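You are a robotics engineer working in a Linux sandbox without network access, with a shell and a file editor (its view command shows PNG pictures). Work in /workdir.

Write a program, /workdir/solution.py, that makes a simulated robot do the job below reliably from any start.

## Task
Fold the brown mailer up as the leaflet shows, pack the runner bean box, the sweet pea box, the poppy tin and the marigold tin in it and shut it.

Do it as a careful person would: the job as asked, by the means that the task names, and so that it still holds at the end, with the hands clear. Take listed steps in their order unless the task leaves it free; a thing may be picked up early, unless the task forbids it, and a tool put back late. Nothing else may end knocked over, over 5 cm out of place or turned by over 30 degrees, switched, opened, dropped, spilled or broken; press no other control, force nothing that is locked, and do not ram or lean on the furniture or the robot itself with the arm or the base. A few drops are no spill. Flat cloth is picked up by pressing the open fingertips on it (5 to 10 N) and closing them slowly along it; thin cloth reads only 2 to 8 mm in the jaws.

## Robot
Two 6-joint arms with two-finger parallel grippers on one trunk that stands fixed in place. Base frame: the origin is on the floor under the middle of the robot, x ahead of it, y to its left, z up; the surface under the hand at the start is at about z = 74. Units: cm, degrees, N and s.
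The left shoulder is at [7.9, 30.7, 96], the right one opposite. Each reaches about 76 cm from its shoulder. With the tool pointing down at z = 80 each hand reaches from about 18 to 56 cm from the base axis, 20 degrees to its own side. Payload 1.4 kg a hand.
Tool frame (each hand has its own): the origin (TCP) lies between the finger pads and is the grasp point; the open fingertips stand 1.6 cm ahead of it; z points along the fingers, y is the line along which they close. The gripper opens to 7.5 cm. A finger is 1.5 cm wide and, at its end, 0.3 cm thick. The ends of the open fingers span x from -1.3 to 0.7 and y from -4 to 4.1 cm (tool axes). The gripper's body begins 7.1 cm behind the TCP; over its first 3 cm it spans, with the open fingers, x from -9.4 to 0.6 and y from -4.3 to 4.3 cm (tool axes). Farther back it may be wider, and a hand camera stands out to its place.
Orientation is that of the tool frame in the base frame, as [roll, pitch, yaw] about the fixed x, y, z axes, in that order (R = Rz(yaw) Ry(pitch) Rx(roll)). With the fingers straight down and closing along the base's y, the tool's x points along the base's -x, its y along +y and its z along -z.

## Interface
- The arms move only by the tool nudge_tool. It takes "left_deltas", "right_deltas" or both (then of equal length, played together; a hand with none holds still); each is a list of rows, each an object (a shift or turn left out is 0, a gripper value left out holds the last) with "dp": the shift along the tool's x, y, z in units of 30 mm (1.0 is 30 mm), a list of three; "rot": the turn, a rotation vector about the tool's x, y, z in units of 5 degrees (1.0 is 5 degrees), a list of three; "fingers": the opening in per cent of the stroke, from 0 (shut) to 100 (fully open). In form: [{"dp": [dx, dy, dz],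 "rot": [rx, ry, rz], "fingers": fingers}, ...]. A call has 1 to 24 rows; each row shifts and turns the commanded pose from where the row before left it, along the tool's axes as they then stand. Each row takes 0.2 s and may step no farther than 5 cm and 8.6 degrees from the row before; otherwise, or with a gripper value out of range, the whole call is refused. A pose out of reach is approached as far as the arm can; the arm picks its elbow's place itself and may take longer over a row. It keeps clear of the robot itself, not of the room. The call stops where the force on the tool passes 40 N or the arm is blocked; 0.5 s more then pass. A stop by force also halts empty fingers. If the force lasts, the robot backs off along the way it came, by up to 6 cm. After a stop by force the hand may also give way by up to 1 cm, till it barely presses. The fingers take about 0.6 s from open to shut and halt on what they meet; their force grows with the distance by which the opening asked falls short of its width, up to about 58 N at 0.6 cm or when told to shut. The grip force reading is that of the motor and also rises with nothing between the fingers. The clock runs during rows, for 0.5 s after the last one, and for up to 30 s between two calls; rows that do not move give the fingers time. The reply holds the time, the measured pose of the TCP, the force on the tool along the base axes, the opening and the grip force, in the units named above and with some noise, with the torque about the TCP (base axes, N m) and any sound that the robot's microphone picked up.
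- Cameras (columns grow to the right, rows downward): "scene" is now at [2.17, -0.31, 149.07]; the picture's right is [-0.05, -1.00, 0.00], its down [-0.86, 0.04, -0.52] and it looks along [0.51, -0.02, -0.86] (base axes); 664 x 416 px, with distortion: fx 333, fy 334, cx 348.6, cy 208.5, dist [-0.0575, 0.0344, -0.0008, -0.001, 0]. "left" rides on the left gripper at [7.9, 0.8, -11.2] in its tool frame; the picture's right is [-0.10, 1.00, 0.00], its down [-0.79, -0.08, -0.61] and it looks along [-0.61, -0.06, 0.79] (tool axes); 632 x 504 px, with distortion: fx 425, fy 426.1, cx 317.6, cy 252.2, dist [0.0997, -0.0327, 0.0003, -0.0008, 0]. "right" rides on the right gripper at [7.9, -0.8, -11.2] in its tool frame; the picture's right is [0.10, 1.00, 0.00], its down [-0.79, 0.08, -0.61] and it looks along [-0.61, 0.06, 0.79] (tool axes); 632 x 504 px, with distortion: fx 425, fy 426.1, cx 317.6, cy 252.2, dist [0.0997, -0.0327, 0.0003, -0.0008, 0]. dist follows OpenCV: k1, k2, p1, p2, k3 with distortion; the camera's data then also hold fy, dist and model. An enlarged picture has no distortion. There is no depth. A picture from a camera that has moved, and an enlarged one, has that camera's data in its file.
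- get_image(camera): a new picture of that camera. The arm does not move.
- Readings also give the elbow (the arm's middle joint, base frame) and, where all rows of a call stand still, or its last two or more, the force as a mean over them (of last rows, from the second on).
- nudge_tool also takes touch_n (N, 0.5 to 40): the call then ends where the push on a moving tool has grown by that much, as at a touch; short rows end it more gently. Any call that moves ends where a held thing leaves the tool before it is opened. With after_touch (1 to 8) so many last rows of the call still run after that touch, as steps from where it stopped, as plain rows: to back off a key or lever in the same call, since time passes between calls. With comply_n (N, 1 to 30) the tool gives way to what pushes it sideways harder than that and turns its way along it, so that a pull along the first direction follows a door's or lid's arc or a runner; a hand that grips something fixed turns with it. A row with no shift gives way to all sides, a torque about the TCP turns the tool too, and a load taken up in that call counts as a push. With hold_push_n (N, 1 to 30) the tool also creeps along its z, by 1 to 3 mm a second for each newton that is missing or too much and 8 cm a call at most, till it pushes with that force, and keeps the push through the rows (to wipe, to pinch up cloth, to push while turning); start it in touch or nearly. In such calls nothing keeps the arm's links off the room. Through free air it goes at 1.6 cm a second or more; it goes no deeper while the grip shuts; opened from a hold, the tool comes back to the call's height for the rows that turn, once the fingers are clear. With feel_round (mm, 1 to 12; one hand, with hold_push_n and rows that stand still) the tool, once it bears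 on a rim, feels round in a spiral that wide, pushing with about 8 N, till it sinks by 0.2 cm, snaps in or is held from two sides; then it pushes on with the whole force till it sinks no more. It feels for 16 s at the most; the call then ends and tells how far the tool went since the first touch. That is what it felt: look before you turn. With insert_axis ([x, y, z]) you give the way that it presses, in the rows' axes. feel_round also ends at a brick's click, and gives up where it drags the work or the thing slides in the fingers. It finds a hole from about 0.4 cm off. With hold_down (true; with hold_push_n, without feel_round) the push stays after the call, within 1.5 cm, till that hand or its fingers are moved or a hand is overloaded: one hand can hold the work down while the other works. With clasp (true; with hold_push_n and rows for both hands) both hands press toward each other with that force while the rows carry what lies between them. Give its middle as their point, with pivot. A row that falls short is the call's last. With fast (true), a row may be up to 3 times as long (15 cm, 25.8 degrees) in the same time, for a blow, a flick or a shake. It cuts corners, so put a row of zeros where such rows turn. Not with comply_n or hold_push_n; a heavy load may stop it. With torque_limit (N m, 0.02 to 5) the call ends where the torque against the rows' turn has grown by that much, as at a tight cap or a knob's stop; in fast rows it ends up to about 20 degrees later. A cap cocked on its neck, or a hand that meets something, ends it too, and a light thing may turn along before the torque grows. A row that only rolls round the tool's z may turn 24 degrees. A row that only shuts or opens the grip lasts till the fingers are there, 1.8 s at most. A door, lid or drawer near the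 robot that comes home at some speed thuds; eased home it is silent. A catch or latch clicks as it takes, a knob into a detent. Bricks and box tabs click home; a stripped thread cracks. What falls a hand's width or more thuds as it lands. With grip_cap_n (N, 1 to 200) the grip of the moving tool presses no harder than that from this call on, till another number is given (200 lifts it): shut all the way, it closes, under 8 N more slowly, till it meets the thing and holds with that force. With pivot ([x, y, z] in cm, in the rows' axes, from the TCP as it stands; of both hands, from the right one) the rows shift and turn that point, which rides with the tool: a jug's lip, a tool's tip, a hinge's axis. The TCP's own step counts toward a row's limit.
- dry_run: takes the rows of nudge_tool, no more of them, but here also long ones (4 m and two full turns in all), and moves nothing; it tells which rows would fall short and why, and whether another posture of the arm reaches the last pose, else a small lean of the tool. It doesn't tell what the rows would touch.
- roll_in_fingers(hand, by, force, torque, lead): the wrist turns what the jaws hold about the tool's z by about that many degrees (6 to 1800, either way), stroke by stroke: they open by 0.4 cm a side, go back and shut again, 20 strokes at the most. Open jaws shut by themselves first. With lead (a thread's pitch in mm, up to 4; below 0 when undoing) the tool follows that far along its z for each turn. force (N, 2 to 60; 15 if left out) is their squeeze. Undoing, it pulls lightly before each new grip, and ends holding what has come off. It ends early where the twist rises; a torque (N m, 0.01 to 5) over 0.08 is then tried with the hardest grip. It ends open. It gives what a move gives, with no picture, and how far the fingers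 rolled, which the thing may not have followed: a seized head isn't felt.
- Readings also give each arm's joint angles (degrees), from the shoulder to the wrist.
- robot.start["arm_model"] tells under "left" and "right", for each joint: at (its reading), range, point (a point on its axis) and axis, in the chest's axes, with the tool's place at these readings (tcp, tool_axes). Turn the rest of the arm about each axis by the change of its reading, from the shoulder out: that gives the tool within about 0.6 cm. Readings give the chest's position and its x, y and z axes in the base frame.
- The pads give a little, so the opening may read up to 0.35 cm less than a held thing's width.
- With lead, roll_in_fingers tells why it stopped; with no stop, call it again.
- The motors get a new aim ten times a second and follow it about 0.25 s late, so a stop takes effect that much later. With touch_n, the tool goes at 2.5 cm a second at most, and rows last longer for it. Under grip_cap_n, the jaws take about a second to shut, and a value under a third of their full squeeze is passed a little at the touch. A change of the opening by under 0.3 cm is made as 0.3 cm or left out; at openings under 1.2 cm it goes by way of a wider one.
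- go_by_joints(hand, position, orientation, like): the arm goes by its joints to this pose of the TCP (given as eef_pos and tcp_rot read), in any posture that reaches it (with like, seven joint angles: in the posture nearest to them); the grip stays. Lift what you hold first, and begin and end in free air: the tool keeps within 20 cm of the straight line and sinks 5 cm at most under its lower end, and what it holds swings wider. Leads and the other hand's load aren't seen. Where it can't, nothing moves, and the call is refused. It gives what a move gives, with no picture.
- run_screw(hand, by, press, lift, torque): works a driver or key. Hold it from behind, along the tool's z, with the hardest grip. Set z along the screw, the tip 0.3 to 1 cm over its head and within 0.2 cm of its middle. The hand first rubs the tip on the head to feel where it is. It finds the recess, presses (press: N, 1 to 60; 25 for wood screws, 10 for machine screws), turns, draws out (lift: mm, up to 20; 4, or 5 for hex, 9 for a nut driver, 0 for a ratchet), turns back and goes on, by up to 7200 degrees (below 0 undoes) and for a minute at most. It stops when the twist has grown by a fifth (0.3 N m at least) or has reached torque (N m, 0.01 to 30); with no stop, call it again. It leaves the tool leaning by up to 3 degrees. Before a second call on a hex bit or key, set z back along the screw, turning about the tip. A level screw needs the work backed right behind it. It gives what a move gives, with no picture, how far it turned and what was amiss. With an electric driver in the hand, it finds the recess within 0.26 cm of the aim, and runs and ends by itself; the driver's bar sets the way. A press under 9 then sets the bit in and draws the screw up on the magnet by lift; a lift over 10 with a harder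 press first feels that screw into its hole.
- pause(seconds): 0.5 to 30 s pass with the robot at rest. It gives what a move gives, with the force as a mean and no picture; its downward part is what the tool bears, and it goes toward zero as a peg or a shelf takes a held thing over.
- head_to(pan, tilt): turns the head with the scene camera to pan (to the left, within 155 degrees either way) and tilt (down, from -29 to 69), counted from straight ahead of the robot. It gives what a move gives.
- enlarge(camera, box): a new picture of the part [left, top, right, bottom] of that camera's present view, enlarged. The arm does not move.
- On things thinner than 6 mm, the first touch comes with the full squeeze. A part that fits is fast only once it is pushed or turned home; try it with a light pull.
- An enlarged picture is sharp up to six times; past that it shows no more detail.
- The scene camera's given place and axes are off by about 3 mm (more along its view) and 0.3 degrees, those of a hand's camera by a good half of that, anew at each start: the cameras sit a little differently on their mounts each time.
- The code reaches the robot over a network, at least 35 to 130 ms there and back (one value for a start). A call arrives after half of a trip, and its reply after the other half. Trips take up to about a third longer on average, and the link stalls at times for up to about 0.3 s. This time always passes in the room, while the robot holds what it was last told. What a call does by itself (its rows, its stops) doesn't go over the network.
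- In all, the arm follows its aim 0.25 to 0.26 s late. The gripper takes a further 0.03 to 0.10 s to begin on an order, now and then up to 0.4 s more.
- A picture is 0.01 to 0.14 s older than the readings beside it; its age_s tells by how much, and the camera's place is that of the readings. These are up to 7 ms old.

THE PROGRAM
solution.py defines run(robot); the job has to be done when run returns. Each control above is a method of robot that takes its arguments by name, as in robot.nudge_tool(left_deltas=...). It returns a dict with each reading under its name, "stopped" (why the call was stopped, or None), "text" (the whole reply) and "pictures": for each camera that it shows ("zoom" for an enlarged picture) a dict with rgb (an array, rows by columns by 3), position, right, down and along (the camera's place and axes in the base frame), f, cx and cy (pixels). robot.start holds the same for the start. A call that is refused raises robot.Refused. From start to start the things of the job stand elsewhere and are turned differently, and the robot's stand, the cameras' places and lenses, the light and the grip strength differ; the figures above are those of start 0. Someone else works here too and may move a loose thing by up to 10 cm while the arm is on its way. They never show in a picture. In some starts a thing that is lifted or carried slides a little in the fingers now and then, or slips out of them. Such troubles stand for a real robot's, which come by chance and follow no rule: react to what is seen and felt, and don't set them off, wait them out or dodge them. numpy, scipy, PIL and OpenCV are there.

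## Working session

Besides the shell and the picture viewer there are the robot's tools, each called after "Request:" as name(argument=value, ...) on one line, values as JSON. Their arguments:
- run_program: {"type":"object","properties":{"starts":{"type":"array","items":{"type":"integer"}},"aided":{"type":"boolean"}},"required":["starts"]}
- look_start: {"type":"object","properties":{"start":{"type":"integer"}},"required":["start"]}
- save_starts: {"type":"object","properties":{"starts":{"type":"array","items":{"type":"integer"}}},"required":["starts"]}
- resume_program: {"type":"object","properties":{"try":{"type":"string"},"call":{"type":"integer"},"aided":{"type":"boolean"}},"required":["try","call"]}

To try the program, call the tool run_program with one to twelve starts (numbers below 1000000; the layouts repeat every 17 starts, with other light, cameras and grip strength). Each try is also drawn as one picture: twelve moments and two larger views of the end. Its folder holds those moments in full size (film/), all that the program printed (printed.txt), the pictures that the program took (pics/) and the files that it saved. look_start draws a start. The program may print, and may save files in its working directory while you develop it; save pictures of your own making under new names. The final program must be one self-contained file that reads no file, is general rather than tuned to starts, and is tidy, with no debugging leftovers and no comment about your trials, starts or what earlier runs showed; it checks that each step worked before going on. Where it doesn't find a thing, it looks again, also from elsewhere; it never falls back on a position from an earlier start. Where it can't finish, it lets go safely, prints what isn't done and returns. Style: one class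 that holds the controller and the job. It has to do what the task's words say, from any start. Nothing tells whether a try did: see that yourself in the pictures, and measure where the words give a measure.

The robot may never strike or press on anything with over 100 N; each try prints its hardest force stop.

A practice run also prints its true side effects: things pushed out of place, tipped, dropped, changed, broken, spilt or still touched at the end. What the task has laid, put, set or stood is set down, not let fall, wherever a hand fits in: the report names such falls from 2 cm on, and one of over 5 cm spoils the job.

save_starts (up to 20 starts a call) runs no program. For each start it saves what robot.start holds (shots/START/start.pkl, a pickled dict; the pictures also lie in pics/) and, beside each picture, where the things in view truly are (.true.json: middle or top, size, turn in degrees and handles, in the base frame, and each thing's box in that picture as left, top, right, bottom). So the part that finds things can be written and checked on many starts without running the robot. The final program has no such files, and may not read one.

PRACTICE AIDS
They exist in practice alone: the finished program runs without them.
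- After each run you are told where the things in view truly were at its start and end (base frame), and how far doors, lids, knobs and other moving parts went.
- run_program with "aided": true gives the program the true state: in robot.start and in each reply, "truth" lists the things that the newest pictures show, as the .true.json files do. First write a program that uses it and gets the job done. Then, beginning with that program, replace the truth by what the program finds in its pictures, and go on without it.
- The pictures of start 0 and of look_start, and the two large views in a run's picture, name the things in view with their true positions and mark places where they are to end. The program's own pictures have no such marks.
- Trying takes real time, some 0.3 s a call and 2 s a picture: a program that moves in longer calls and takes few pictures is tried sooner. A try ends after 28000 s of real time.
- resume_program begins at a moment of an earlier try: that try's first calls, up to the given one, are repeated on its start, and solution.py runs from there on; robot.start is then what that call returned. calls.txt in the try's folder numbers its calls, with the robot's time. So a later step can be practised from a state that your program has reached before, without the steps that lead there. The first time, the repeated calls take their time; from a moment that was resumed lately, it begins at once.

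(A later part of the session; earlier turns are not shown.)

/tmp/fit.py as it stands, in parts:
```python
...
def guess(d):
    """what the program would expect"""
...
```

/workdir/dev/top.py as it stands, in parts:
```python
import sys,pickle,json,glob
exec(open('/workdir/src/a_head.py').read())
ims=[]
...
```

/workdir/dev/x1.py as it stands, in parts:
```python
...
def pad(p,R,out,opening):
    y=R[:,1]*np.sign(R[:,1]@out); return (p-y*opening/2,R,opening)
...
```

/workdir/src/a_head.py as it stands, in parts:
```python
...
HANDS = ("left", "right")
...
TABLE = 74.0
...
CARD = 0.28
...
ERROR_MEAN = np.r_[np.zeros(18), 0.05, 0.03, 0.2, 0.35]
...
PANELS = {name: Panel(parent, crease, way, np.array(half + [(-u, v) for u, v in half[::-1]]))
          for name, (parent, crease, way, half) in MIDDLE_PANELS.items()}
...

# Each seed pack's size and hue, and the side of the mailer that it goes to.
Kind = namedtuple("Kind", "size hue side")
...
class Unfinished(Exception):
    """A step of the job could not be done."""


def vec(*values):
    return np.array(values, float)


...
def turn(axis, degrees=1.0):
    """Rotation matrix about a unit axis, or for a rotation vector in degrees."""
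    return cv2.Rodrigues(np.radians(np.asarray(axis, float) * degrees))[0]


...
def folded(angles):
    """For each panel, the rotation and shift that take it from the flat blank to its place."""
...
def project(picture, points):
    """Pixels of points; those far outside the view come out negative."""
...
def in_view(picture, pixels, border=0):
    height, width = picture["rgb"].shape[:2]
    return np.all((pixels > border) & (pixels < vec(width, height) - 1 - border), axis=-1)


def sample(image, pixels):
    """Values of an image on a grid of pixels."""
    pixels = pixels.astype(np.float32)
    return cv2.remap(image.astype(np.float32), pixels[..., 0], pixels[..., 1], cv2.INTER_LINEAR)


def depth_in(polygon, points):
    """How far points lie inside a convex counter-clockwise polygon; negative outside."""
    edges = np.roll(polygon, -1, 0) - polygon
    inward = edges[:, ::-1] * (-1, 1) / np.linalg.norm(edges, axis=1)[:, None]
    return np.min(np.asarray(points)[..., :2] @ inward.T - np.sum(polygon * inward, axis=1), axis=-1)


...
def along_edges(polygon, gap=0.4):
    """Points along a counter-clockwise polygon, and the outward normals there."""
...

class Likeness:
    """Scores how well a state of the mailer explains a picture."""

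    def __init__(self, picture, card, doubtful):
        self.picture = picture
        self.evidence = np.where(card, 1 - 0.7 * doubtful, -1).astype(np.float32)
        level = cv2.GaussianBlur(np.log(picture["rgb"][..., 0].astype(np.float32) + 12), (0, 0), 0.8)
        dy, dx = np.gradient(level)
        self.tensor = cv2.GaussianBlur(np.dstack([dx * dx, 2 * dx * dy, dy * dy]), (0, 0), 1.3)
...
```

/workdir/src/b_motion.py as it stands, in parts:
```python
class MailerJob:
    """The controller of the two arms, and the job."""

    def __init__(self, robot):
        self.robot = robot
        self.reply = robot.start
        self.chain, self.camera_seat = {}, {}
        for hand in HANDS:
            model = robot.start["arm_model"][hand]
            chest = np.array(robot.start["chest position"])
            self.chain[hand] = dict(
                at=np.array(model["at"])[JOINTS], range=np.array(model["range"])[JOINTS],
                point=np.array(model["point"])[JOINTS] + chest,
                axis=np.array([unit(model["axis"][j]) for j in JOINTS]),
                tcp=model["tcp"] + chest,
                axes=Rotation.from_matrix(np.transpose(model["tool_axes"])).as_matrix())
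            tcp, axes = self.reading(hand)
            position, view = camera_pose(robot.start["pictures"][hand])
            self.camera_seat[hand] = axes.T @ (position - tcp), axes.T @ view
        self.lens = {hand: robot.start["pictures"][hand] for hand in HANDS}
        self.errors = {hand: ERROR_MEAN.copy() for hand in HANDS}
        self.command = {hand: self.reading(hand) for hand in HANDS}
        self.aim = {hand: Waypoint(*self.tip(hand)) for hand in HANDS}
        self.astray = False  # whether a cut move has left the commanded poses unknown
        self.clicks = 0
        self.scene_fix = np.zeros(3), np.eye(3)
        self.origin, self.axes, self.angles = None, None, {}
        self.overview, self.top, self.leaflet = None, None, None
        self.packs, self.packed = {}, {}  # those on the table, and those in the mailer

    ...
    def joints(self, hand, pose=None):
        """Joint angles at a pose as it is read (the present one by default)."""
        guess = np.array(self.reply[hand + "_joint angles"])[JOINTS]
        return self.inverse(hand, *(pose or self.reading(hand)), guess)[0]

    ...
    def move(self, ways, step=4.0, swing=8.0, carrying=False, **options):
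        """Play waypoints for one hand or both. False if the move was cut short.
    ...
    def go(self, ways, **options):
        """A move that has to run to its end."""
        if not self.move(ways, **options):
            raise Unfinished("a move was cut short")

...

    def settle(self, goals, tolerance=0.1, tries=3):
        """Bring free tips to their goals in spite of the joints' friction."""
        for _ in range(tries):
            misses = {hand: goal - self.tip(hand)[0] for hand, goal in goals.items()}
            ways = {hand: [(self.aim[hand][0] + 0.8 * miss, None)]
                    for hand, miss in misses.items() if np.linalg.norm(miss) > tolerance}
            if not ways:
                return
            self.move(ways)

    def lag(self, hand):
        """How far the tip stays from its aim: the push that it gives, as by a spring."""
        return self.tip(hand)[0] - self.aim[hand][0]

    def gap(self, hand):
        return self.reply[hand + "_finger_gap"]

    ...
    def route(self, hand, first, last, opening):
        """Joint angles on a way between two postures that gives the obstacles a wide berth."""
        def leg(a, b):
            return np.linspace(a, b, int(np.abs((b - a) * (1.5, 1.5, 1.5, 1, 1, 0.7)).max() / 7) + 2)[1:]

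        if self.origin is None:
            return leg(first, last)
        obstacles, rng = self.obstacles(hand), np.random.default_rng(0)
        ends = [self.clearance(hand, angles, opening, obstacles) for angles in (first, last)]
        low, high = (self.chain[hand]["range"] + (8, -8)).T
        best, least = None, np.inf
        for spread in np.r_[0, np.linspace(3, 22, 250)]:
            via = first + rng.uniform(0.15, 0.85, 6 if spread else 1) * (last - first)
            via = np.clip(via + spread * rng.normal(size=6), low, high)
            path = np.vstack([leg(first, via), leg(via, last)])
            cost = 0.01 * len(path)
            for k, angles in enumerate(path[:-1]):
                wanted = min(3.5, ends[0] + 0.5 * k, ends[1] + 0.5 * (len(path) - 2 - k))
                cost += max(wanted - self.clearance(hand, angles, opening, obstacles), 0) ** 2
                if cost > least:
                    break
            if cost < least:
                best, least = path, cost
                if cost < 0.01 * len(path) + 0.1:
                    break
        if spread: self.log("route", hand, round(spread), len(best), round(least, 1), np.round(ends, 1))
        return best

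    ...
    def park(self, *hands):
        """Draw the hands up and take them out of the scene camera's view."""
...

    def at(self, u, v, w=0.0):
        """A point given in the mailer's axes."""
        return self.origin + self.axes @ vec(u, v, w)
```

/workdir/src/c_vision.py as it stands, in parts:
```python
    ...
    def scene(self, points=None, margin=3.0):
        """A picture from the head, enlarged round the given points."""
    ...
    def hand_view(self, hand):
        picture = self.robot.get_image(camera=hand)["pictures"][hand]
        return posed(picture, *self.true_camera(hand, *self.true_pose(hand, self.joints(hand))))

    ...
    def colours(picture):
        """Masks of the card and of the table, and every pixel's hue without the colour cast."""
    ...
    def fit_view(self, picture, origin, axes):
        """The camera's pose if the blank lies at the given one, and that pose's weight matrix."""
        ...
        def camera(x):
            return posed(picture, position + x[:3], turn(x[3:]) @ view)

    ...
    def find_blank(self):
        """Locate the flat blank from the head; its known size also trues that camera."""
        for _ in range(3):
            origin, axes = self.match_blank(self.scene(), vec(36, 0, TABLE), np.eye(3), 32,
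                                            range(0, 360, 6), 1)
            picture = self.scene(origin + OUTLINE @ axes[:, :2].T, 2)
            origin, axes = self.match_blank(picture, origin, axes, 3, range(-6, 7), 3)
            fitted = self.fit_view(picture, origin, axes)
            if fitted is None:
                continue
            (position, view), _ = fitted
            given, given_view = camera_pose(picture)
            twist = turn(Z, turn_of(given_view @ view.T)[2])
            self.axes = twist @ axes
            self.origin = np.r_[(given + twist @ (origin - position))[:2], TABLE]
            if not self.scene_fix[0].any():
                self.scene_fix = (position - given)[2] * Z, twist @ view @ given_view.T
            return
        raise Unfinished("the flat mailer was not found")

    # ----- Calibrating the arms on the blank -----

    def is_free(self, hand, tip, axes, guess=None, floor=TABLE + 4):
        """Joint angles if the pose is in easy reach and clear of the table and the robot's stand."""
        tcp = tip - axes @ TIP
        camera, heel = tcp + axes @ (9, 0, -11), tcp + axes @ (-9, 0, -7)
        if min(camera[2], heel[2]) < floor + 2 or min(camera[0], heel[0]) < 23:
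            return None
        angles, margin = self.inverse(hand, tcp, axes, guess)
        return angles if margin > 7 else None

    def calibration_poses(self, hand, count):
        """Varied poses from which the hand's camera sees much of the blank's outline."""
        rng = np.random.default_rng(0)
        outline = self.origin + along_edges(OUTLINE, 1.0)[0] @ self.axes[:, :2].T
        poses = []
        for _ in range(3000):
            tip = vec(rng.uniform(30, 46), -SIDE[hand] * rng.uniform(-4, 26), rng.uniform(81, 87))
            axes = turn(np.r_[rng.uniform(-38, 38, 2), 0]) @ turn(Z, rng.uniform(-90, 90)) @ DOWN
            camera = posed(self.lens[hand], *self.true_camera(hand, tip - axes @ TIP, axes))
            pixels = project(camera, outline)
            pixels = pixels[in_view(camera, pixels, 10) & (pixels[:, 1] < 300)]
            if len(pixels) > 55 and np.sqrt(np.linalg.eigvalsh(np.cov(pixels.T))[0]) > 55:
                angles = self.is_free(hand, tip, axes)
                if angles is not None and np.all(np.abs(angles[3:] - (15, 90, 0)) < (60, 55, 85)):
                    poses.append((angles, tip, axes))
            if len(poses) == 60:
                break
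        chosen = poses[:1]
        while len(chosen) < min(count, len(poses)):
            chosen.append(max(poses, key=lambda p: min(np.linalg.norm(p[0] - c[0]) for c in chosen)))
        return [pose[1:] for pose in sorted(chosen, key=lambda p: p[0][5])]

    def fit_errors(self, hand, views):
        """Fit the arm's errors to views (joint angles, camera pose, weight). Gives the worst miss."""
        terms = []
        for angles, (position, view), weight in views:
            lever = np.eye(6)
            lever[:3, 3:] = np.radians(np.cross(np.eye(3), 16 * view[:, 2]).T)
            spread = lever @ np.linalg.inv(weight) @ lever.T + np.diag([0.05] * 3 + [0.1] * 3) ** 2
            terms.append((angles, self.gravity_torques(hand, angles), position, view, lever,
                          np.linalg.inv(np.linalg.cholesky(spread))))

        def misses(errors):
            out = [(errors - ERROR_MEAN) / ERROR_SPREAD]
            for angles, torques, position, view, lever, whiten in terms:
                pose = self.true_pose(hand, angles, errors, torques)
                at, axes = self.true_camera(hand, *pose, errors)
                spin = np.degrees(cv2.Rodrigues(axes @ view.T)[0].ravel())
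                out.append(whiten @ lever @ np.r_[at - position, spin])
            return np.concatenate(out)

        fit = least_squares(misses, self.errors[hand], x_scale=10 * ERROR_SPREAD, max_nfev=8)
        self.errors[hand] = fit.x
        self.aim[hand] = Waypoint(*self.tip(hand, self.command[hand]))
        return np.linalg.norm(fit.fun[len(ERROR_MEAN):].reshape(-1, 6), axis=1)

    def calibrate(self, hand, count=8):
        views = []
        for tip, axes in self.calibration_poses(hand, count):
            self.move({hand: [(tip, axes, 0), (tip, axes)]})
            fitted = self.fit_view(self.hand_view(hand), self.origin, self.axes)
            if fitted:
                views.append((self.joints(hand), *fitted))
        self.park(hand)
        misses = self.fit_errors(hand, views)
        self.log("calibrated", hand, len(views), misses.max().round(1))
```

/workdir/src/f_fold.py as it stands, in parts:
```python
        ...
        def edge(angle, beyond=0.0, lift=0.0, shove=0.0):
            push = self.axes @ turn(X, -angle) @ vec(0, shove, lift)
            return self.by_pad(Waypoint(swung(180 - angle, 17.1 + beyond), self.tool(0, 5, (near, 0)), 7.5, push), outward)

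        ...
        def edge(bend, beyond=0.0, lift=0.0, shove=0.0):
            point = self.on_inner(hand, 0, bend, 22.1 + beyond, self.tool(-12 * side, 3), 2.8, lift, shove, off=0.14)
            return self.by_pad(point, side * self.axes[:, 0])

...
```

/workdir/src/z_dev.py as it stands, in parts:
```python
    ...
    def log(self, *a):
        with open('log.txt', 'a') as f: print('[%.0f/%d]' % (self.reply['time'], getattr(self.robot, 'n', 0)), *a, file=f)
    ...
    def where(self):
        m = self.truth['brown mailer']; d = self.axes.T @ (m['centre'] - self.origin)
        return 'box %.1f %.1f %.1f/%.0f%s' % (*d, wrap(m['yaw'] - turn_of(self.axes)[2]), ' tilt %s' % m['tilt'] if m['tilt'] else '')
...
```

```bash
cd /workdir && python3 - <<'E'
s=open('src/a_head.py').read()
a=s.index('class Likeness:'); b=s.index('class MailerJob') if 'class MailerJob' in s else len(s)
new='''def blank_model():
    """A map of the panels in the flat blank (10 cells a cm), their corners, and points on their edges.

    A corner is (panel, u, v, w). An edge point has its direction too, and 1 if it is a cut edge.
    """
    cells, corners, edges = np.full((600, 600), 255, np.uint8), [], []
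    for k, panel in enumerate(PANELS.values()):
        cv2.fillConvexPoly(cells, np.round(10 * panel.corners + 300).astype(np.int32), k)
        corners += [(k, *corner, w) for corner in panel.corners for w in (-CARD / 2, CARD / 2)]
        for point, normal in zip(*along_edges(panel.corners, 0.7)):
            cut = all(depth_in(other.corners, point + 0.08 * normal) < 0 for other in PANELS.values())
            if cut or normal @ (panel.way or (0, 0)) < -0.999:
                edges.append((k, *point, 0, -normal[1], normal[0], 0, cut))
    return cells, np.array(corners), np.array(edges)


PANEL_MAP, CORNERS, EDGES = blank_model()


def panel_poses(state):
    """Rotations and shifts that take the panels from the flat blank into the room."""
    rotations, shifts = map(np.array, zip(*folded(state.angles).values()))
    return state.axes @ rotations, state.origin + shifts @ state.axes.T


def placed(poses, points):
    """Points of the flat blank, each with its panel's number in front, in the room."""
    panels = points[:, 0].astype(int)
    return np.einsum("nij,nj->ni", poses[0][panels], points[:, 1:4]) + poses[1][panels]


def silhouette(picture, poses):
    pixels = np.round(16 * project(picture, placed(poses, CORNERS))).astype(np.int32)
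    shape = np.zeros(picture["rgb"].shape[:2], np.uint8)
    for corners in np.split(pixels, 1 + np.flatnonzero(np.diff(CORNERS[:, 0]))):
        cv2.fillConvexPoly(shape, cv2.convexHull(corners), 1, shift=4)
    return shape


def in_sight(picture, poses, points):
    """Which points no panel hides from the camera."""
    rotations, shifts = poses
    eye = np.einsum("ki,kij->kj", picture["position"] - shifts, rotations)[:, None]
    local = (points - shifts[:, None]) @ rotations
    part = local[..., 2] / (local[..., 2] - eye[..., 2])
    cells = np.clip(10 * (local + part[..., None] * (eye - local)) + 300.5, 0, 599).astype(int)
    crossed = PANEL_MAP[cells[..., 1], cells[..., 0]] == np.arange(len(eye))[:, None]
    return ~np.any(crossed & (part > 0.004), axis=0)


def likeness(picture, evidence):
    """A function that tells how well a state of the mailer fits a picture's colours and edges."""
    level = cv2.GaussianBlur(np.log(picture["rgb"][..., 0].astype(np.float32) + 12), (0, 0), 0.8)
    dy, dx = np.gradient(level)
    slopes = cv2.GaussianBlur(np.dstack([dy * dy, -2 * dx * dy, dx * dx]), (0, 0), 1.3)
    scale = picture["f"] / 80  # pixels to a cm
    onward = EDGES[:, :4] + np.pad(0.35 * EDGES[:, 4:7], ((0, 0), (1, 0)))
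    contrast, weight = np.where(EDGES[:, 7], [[0.06], [1.0]], [[0.025], [0.4]])

    def score(state):
        poses = panel_poses(state)
        shape, points = silhouette(picture, poses), placed(poses, EDGES)
        pixels = project(picture, points)
        x, y = (project(picture, placed(poses, onward)) - pixels).T
        length = np.hypot(x, y) + 1e-6
        energy = np.abs(np.sum(sample(slopes, pixels[None])[0] * np.c_[x * x, x * y, y * y], axis=1))
        gain = (energy / (energy + (contrast * length) ** 2) - 0.3) * weight * 2 * length / scale
        return (cv2.mean(evidence, shape)[0] * cv2.countNonZero(shape) / scale ** 2
                + np.sum(gain[in_sight(picture, poses, points) & in_view(picture, pixels)]))

    return score


'''
s=s[:a]+new+s[b:]
s=s.replace('''    return cv2.remap(image.astype(np.float32), pixels''','''    return cv2.remap(np.asarray(image, np.float32), pixels''')
s=s.replace('''# Each seed pack's size''','''# Where the mailer stands, and how far each panel is folded (for the floor: tipped).
State = namedtuple("State", "origin axes angles")
LOCKED_SIDE = {"outer": 90, "top": 80, "inner": 99, "front ear": 90, "back ear": 90}

# Each seed pack's size''')
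s=s.replace('''    """A step of the job could not be done."""
''','''    """A step of the job could not be done."""


class Interrupted(Unfinished):
    """A try at a step went wrong on the way; after a new look it may be made again."""
''')
open('src/a_head.py','w').write(s)

s=open('src/b_motion.py').read()
s=s.replace('raise Unfinished("a move was cut short")','raise Interrupted("a move was cut short")')
s=s.replace('''        self.origin, self.axes, self.angles = None, None, {}
''','''        self.origin, self.axes, self.angles = None, None, dict.fromkeys(PANELS, 0.0)
        self.seen = None  # the mailer's state at the last look
        self.locked = []  # the hands on whose sides the walls are locked
''')
a=s.index('    def settle('); b=s.index('    def lag(')
s=s[:a]+s[b:]
s=s.replace('''    def at(self, u, v, w=0.0):''','''    def let_go(self):
        """Open the fingers that hold something, and draw both hands back the way that they point."""
        ways = {}
        for hand in HANDS:
            (tip, axes), gap = self.tip(hand), self.gap(hand)
            held = gap > 0.1 and self.reply[hand + "_gripper_force"] > 3
            opening = min(gap + 2 * held, 7.5)
            ways[hand] = [(tip, axes, opening)] * 3 + [(tip - 9 * axes[:, 2] + Z, axes)]
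        self.move(ways, step=1.5, grip_cap_n=200)

    def at(self, u, v, w=0.0):''')
s=s.replace('''        if spread: self.log("route", hand, round(spread), len(best), round(least, 1), np.round(ends, 1))
''','''        self.dev_route(hand, spread, best, least, ends)
''')
open('src/b_motion.py','w').write(s)

s=open('src/c_vision.py').read()
s=s.replace('''                self.scene_fix = (position - given)[2] * Z, twist @ view @ given_view.T
            return
        raise Unfinished("the flat mailer was not found")
''','''                self.scene_fix = (position - given)[2] * Z, twist @ view @ given_view.T
            self.seen = self.state()
            return
        raise Unfinished("the flat mailer was not found")

    # ----- Seeing the mailer as it is folded -----

    def state(self, **changes):
        return State(self.origin, self.axes, {**self.angles, **changes})

    def evidence(self, picture):
        """For each pixel: above 0 where it speaks for card, below 0 where it speaks against it."""
        def covered(polygon):
            rim = along_edges(polygon, 0.5)[0]
            pixels = project(picture, np.c_[rim, np.full(len(rim), TABLE)])
            mask = np.zeros(picture["rgb"].shape[:2], np.uint8)
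            return cv2.fillConvexPoly(mask, cv2.convexHull(pixels.astype(np.int32)), 1)

        card = self.colours(picture)[0]
        return (np.where(card, 1 - 0.7 * covered(self.leaflet), -1) * covered(self.top)).astype(np.float32)

    def refine(self, likeness, guess, loose, sizes):
        """The best state near a guess, and its score. Loose panels may be at any angle."""
        first = np.r_[0.0, 0, 0, [guess.angles[name] for name in PANELS]]
        spread = np.r_[3, 3, 10, [90 if name in loose else 12 for name in PANELS]]
        u, v, yaw, *rest = np.eye(len(first))
        bend = dict(zip(PANELS, rest))
        for name in [f"{hand} {part}" for hand in self.locked for part in LOCKED_SIDE]:
            bend[name] *= 0
        bend["floor"] *= guess.angles["floor"] > 0
        ways = [0.1 * u, 0.1 * v, 0.4 * yaw, 0.4 * yaw + 0.1 * u, *bend.values(), bend["floor"] + bend["back"],
                bend["back"] - 1.5 * bend["lid"], bend["lid"] - 3 * bend["flap"],
                0.1 * v - 0.5 * bend["back"] + bend["front"],
                *(bend[hand + " outer"] - 2 * bend[hand + " top"] for hand in HANDS)]

        def state(x):
            return State(guess.origin + guess.axes[:, :2] @ x[:2], guess.axes @ turn(Z, x[2]),
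                         dict(zip(PANELS, x[3:])))

        def rated(x):
            return likeness(state(x)) - 3 * np.sum(np.log1p(((x - first) / spread) ** 2)), x

        def along(way, steps):
            tried = [rated(best[1] + step * way) for step in steps if way.any()]
            return max([best] + tried, key=lambda found: found[0])

        best = rated(first)
        for size in sizes:
            for _ in range(5):
                before = best
                for way in ways:
                    best = along(way, (-size, size))
                if best is before:
                    break
                best = along(best[1] - before[1], (0.5, 1, 2))
            for name in loose if size in (8, 2) else ():
                best = along(bend[name], np.arange(-28, 125, 4) - best[1] @ bend[name])
        return best[0], state(best[1])

    def look(self, *outcomes):
        """Find the mailer's pose and angles: as believed, as last seen, or with one of these outcomes."""
        self.park()
        guesses = [self.state(), self.seen] + [self.state(**outcome) for outcome in outcomes]
        loose = [name for name in PANELS if np.ptp([guess.angles[name] for guess in guesses]) > 10]
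        points = np.vstack([placed(panel_poses(guess), CORNERS) for guess in guesses])
        rng = np.random.default_rng(0)
        for margin in (2.5, 10, 20):
            picture = self.scene(points, margin)
            evidence = self.evidence(picture)
            score = likeness(picture, evidence)
            if margin > 5:
                strays = [State(origin + np.r_[rng.normal(0, margin / 2, 2), 0],
                                axes @ turn(Z, rng.normal(0, 2 * margin)), angles)
                          for origin, axes, angles in guesses for _ in range(500)]
                guesses = guesses + sorted(strays, key=score)[-4:]
            _, rough = max((self.refine(score, guess, loose, (8, 4)) for guess in guesses), key=lambda found: found[0])
            _, found = self.refine(score, rough, loose, (2, 1, 0.5))
            shape = silhouette(picture, panel_poses(found))
            left_out = cv2.erode(np.uint8((evidence > 0.9) & (shape == 0)), np.ones((5, 5)))
            bare = cv2.erode(np.uint8(self.colours(picture)[1] & (shape == 1)), np.ones((5, 5)))
            misfit = (left_out.sum() + bare.sum()) / max(shape.sum(), 1)
            self.dev_look(picture, guesses, loose, found, misfit)
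            if misfit < 0.02:
                self.origin, self.axes, self.angles = found
                self.seen = self.state()
                return
        raise Unfinished("the mailer was lost from sight")
''')
a=s.index('    def calibrate(self')
s=s[:a]+'''    def calibrate(self, hand):
        """Learn where the hand truly is, from its camera's views of the blank."""
        for count in (8, 10, 12):
            views = []
            for tip, axes in self.calibration_poses(hand, count):
                self.move({hand: [(tip, axes, 0), (tip, axes)]})
                if fitted := self.fit_view(self.hand_view(hand), self.origin, self.axes):
                    views.append((self.joints(hand), *fitted))
            self.park()
            before = self.origin
            self.find_blank()
            unmoved = np.linalg.norm(self.origin - before) < 0.15
            self.log("calibration", hand, len(views), (self.origin - before).round(2))
            if unmoved and len(views) >= 6 and self.fit_errors(hand, views) < 7:
                return
        raise Unfinished(f"the {hand} hand's camera did not make out the mailer")

'''
s=s.replace('''        return np.linalg.norm(fit.fun[len(ERROR_MEAN):].reshape(-1, 6), axis=1)
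''','''        return np.linalg.norm(fit.fun[len(ERROR_MEAN):].reshape(-1, 6), axis=1).max()
''')
open('src/c_vision.py','w').write(s)
E
grep -h "PEEK flap\|PEEK wings\|PEEK shut\|flap free\|twisted\|wing free\|pinched\|lid [0-9]\|closed\|taken" runs/073_start1/log.txt | cut -c1-200
```

```text
[685/358] twisted {l:-7 tf:87 bw:87 low:90 lwt:80 liw:100 lfe:90 fw:89} l(-10.0 -1.4 3.4) F(-0 1 1) r(3.7 6.0 17.3) F(3 -1 2) box -0.4 0.3 0.1/1
[702/360] flap free {tf:45 bw:89 low:90 lwt:80 liw:99 lfe:90 fw:89} box -0.4 0.2 0.1/1
[709/367] PEEK flap 41.1 6.4/-91 lbe:90 flap:43 back:89 lo:90 lt:80 li:99 lfe:90 rbe:90 ro:90 front:89 rfe:90 rt:80 ri:99 stale 10 
[720/369] twisted {llw:119 l:-2 tf:35 low:90 lwt:80 liw:99 row:90 rwt:80 riw:99} l(-7.5 3.3 12.0) F(-4 -4 -0) r(11.6 6.1 12.3) F(0 -0 -1) box 0.1 0.0 0.2/1
[736/372] wing free {llw:62 l:-2 tf:40 low:90 lwt:80 liw:99 row:90 rwt:80 riw:99} l(-12.6 4.5 11.5) F(-3 5 -0) box -0.0 0.2 0.1/0
[740/373] wing pinched 1.17 {llw:164 l:-2 tf:38 bw:90 low:90 lwt:80 liw:99 row:90 rwt:80 riw:99} l(-5.8 5.8 11.7) F(-4 1 -1) r(11.8 6.1 12.3) F(1 -0 1) box 0.2 0.2 0.2/0
[745/375] twisted {llw:165 l:-2 tf:34 low:90 lwt:80 liw:99 rlw:119 row:90 rwt:80 riw:99} l(-5.9 5.9 11.5) F(-0 -3 0) r(7.8 3.6 12.5) F(-3 1 2) box 0.1 0.3 0.2/-1
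[762/378] wing free {llw:164 tf:35 low:90 lwt:80 liw:99 rlw:64 row:90 rwt:80 riw:99} r(12.7 4.3 11.6) F(1 -1 0) box 0.3 0.6 0.2/0
[765/379] wing pinched 1.13 {llw:165 l:-2 tf:38 low:90 lwt:80 liw:99 rlw:164 row:90 rwt:80 riw:99} l(-6.3 6.1 11.5) F(-3 -0 -0) r(6.2 5.9 11.6) F(2 -2 1) box -0.1 0.7 0.1/0
[786/389] PEEK wings 41.6 6.6/-91 lw:98 lbe:90 flap:40 back:90 lo:90 lt:80 li:99 rw:98 lfe:90 rbe:90 ro:90 front:90 rfe:90 rt:80 ri:99 stale 9 
[796/392] lid 10 62 {llw:98 l:9 tf:65 bw:91 liw:99 rlw:98 row:90 fw:90 rwt:80 riw:99} l(-0.0 3.2 19.3) F(2 2 4) r(0.7 6.6 2.0) F(-1 2 0) box 0.0 0.0 0.1/0
[797/393] lid 30 72 {llw:98 l:29 tf:74 bw:91 liw:99 rlw:98 row:90 fw:90 rwt:80 riw:99} l(-0.0 -0.4 16.6) F(1 2 3) r(0.6 6.6 2.0) F(0 2 -1) box 0.0 0.0 0.1/0
[799/394] lid 46 80 {llw:98 l:46 tf:80 bw:91 lwt:80 liw:99 rlw:98 row:90 fw:90 rwt:80 riw:99} l(-0.2 -2.4 13.6) F(1 -1 5) r(0.5 6.6 2.3) F(-2 8 -4) box 0.0 0.0 0.1/0
[800/395] lid 53 98 {llw:98 l:53 tf:103 bw:91 lwt:80 rlw:98 row:90 fw:90 rwt:80 riw:99} l(-0.3 -2.1 11.8) F(2 -3 4) r(0.5 6.5 2.3) F(0 6 -2) box 0.0 0.0 0.1/0
[801/396] lid 57 114 {llw:98 l:58 tf:116 bw:90 lwt:80 rlw:98 row:90 fw:90 rwt:80 riw:99} l(-0.4 -1.2 11.3) F(-1 -8 5) r(0.3 6.6 2.4) F(-0 8 -1) box -0.0 0.1 0.3/0 tilt 2
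[802/397] lid 68 112 {llw:98 l:71 tf:116 bw:90 lwt:80 rlw:98 row:90 fw:90 rwt:80 riw:99} l(-0.4 -1.4 9.4) F(-3 -8 4) r(0.4 6.7 2.3) F(0 7 -1) box -0.0 0.1 0.5/0 tilt 4
[803/398] closed {llw:98 l:71 tf:116 bw:89 lwt:80 rlw:98 row:90 fw:90 rwt:80 riw:99} l(-0.6 -2.2 8.6) F(-3 -7 2) r(0.4 6.9 2.3) F(1 7 0) box -0.1 0.4 0.4/-2 tilt 2
[805/399] taken {llw:98 l:68 tf:102 bw:90 lwt:80 rlw:98 row:90 fw:89 rwt:80 riw:99} l(0.0 -4.6 8.5) F(1 2 3) r(0.6 6.9 2.4) F(1 -0 0) box -0.0 0.2 0.1/-2
[819/411] PEEK shut 41.8 6.6/-93 lw:98 lbe:90 lid:91 flap:88 back:91 lo:90 lt:80 li:99 rw:98 lfe:90 rbe:90 ro:90 front:89 rfe:90 rt:80 ri:99 stale 10 
```

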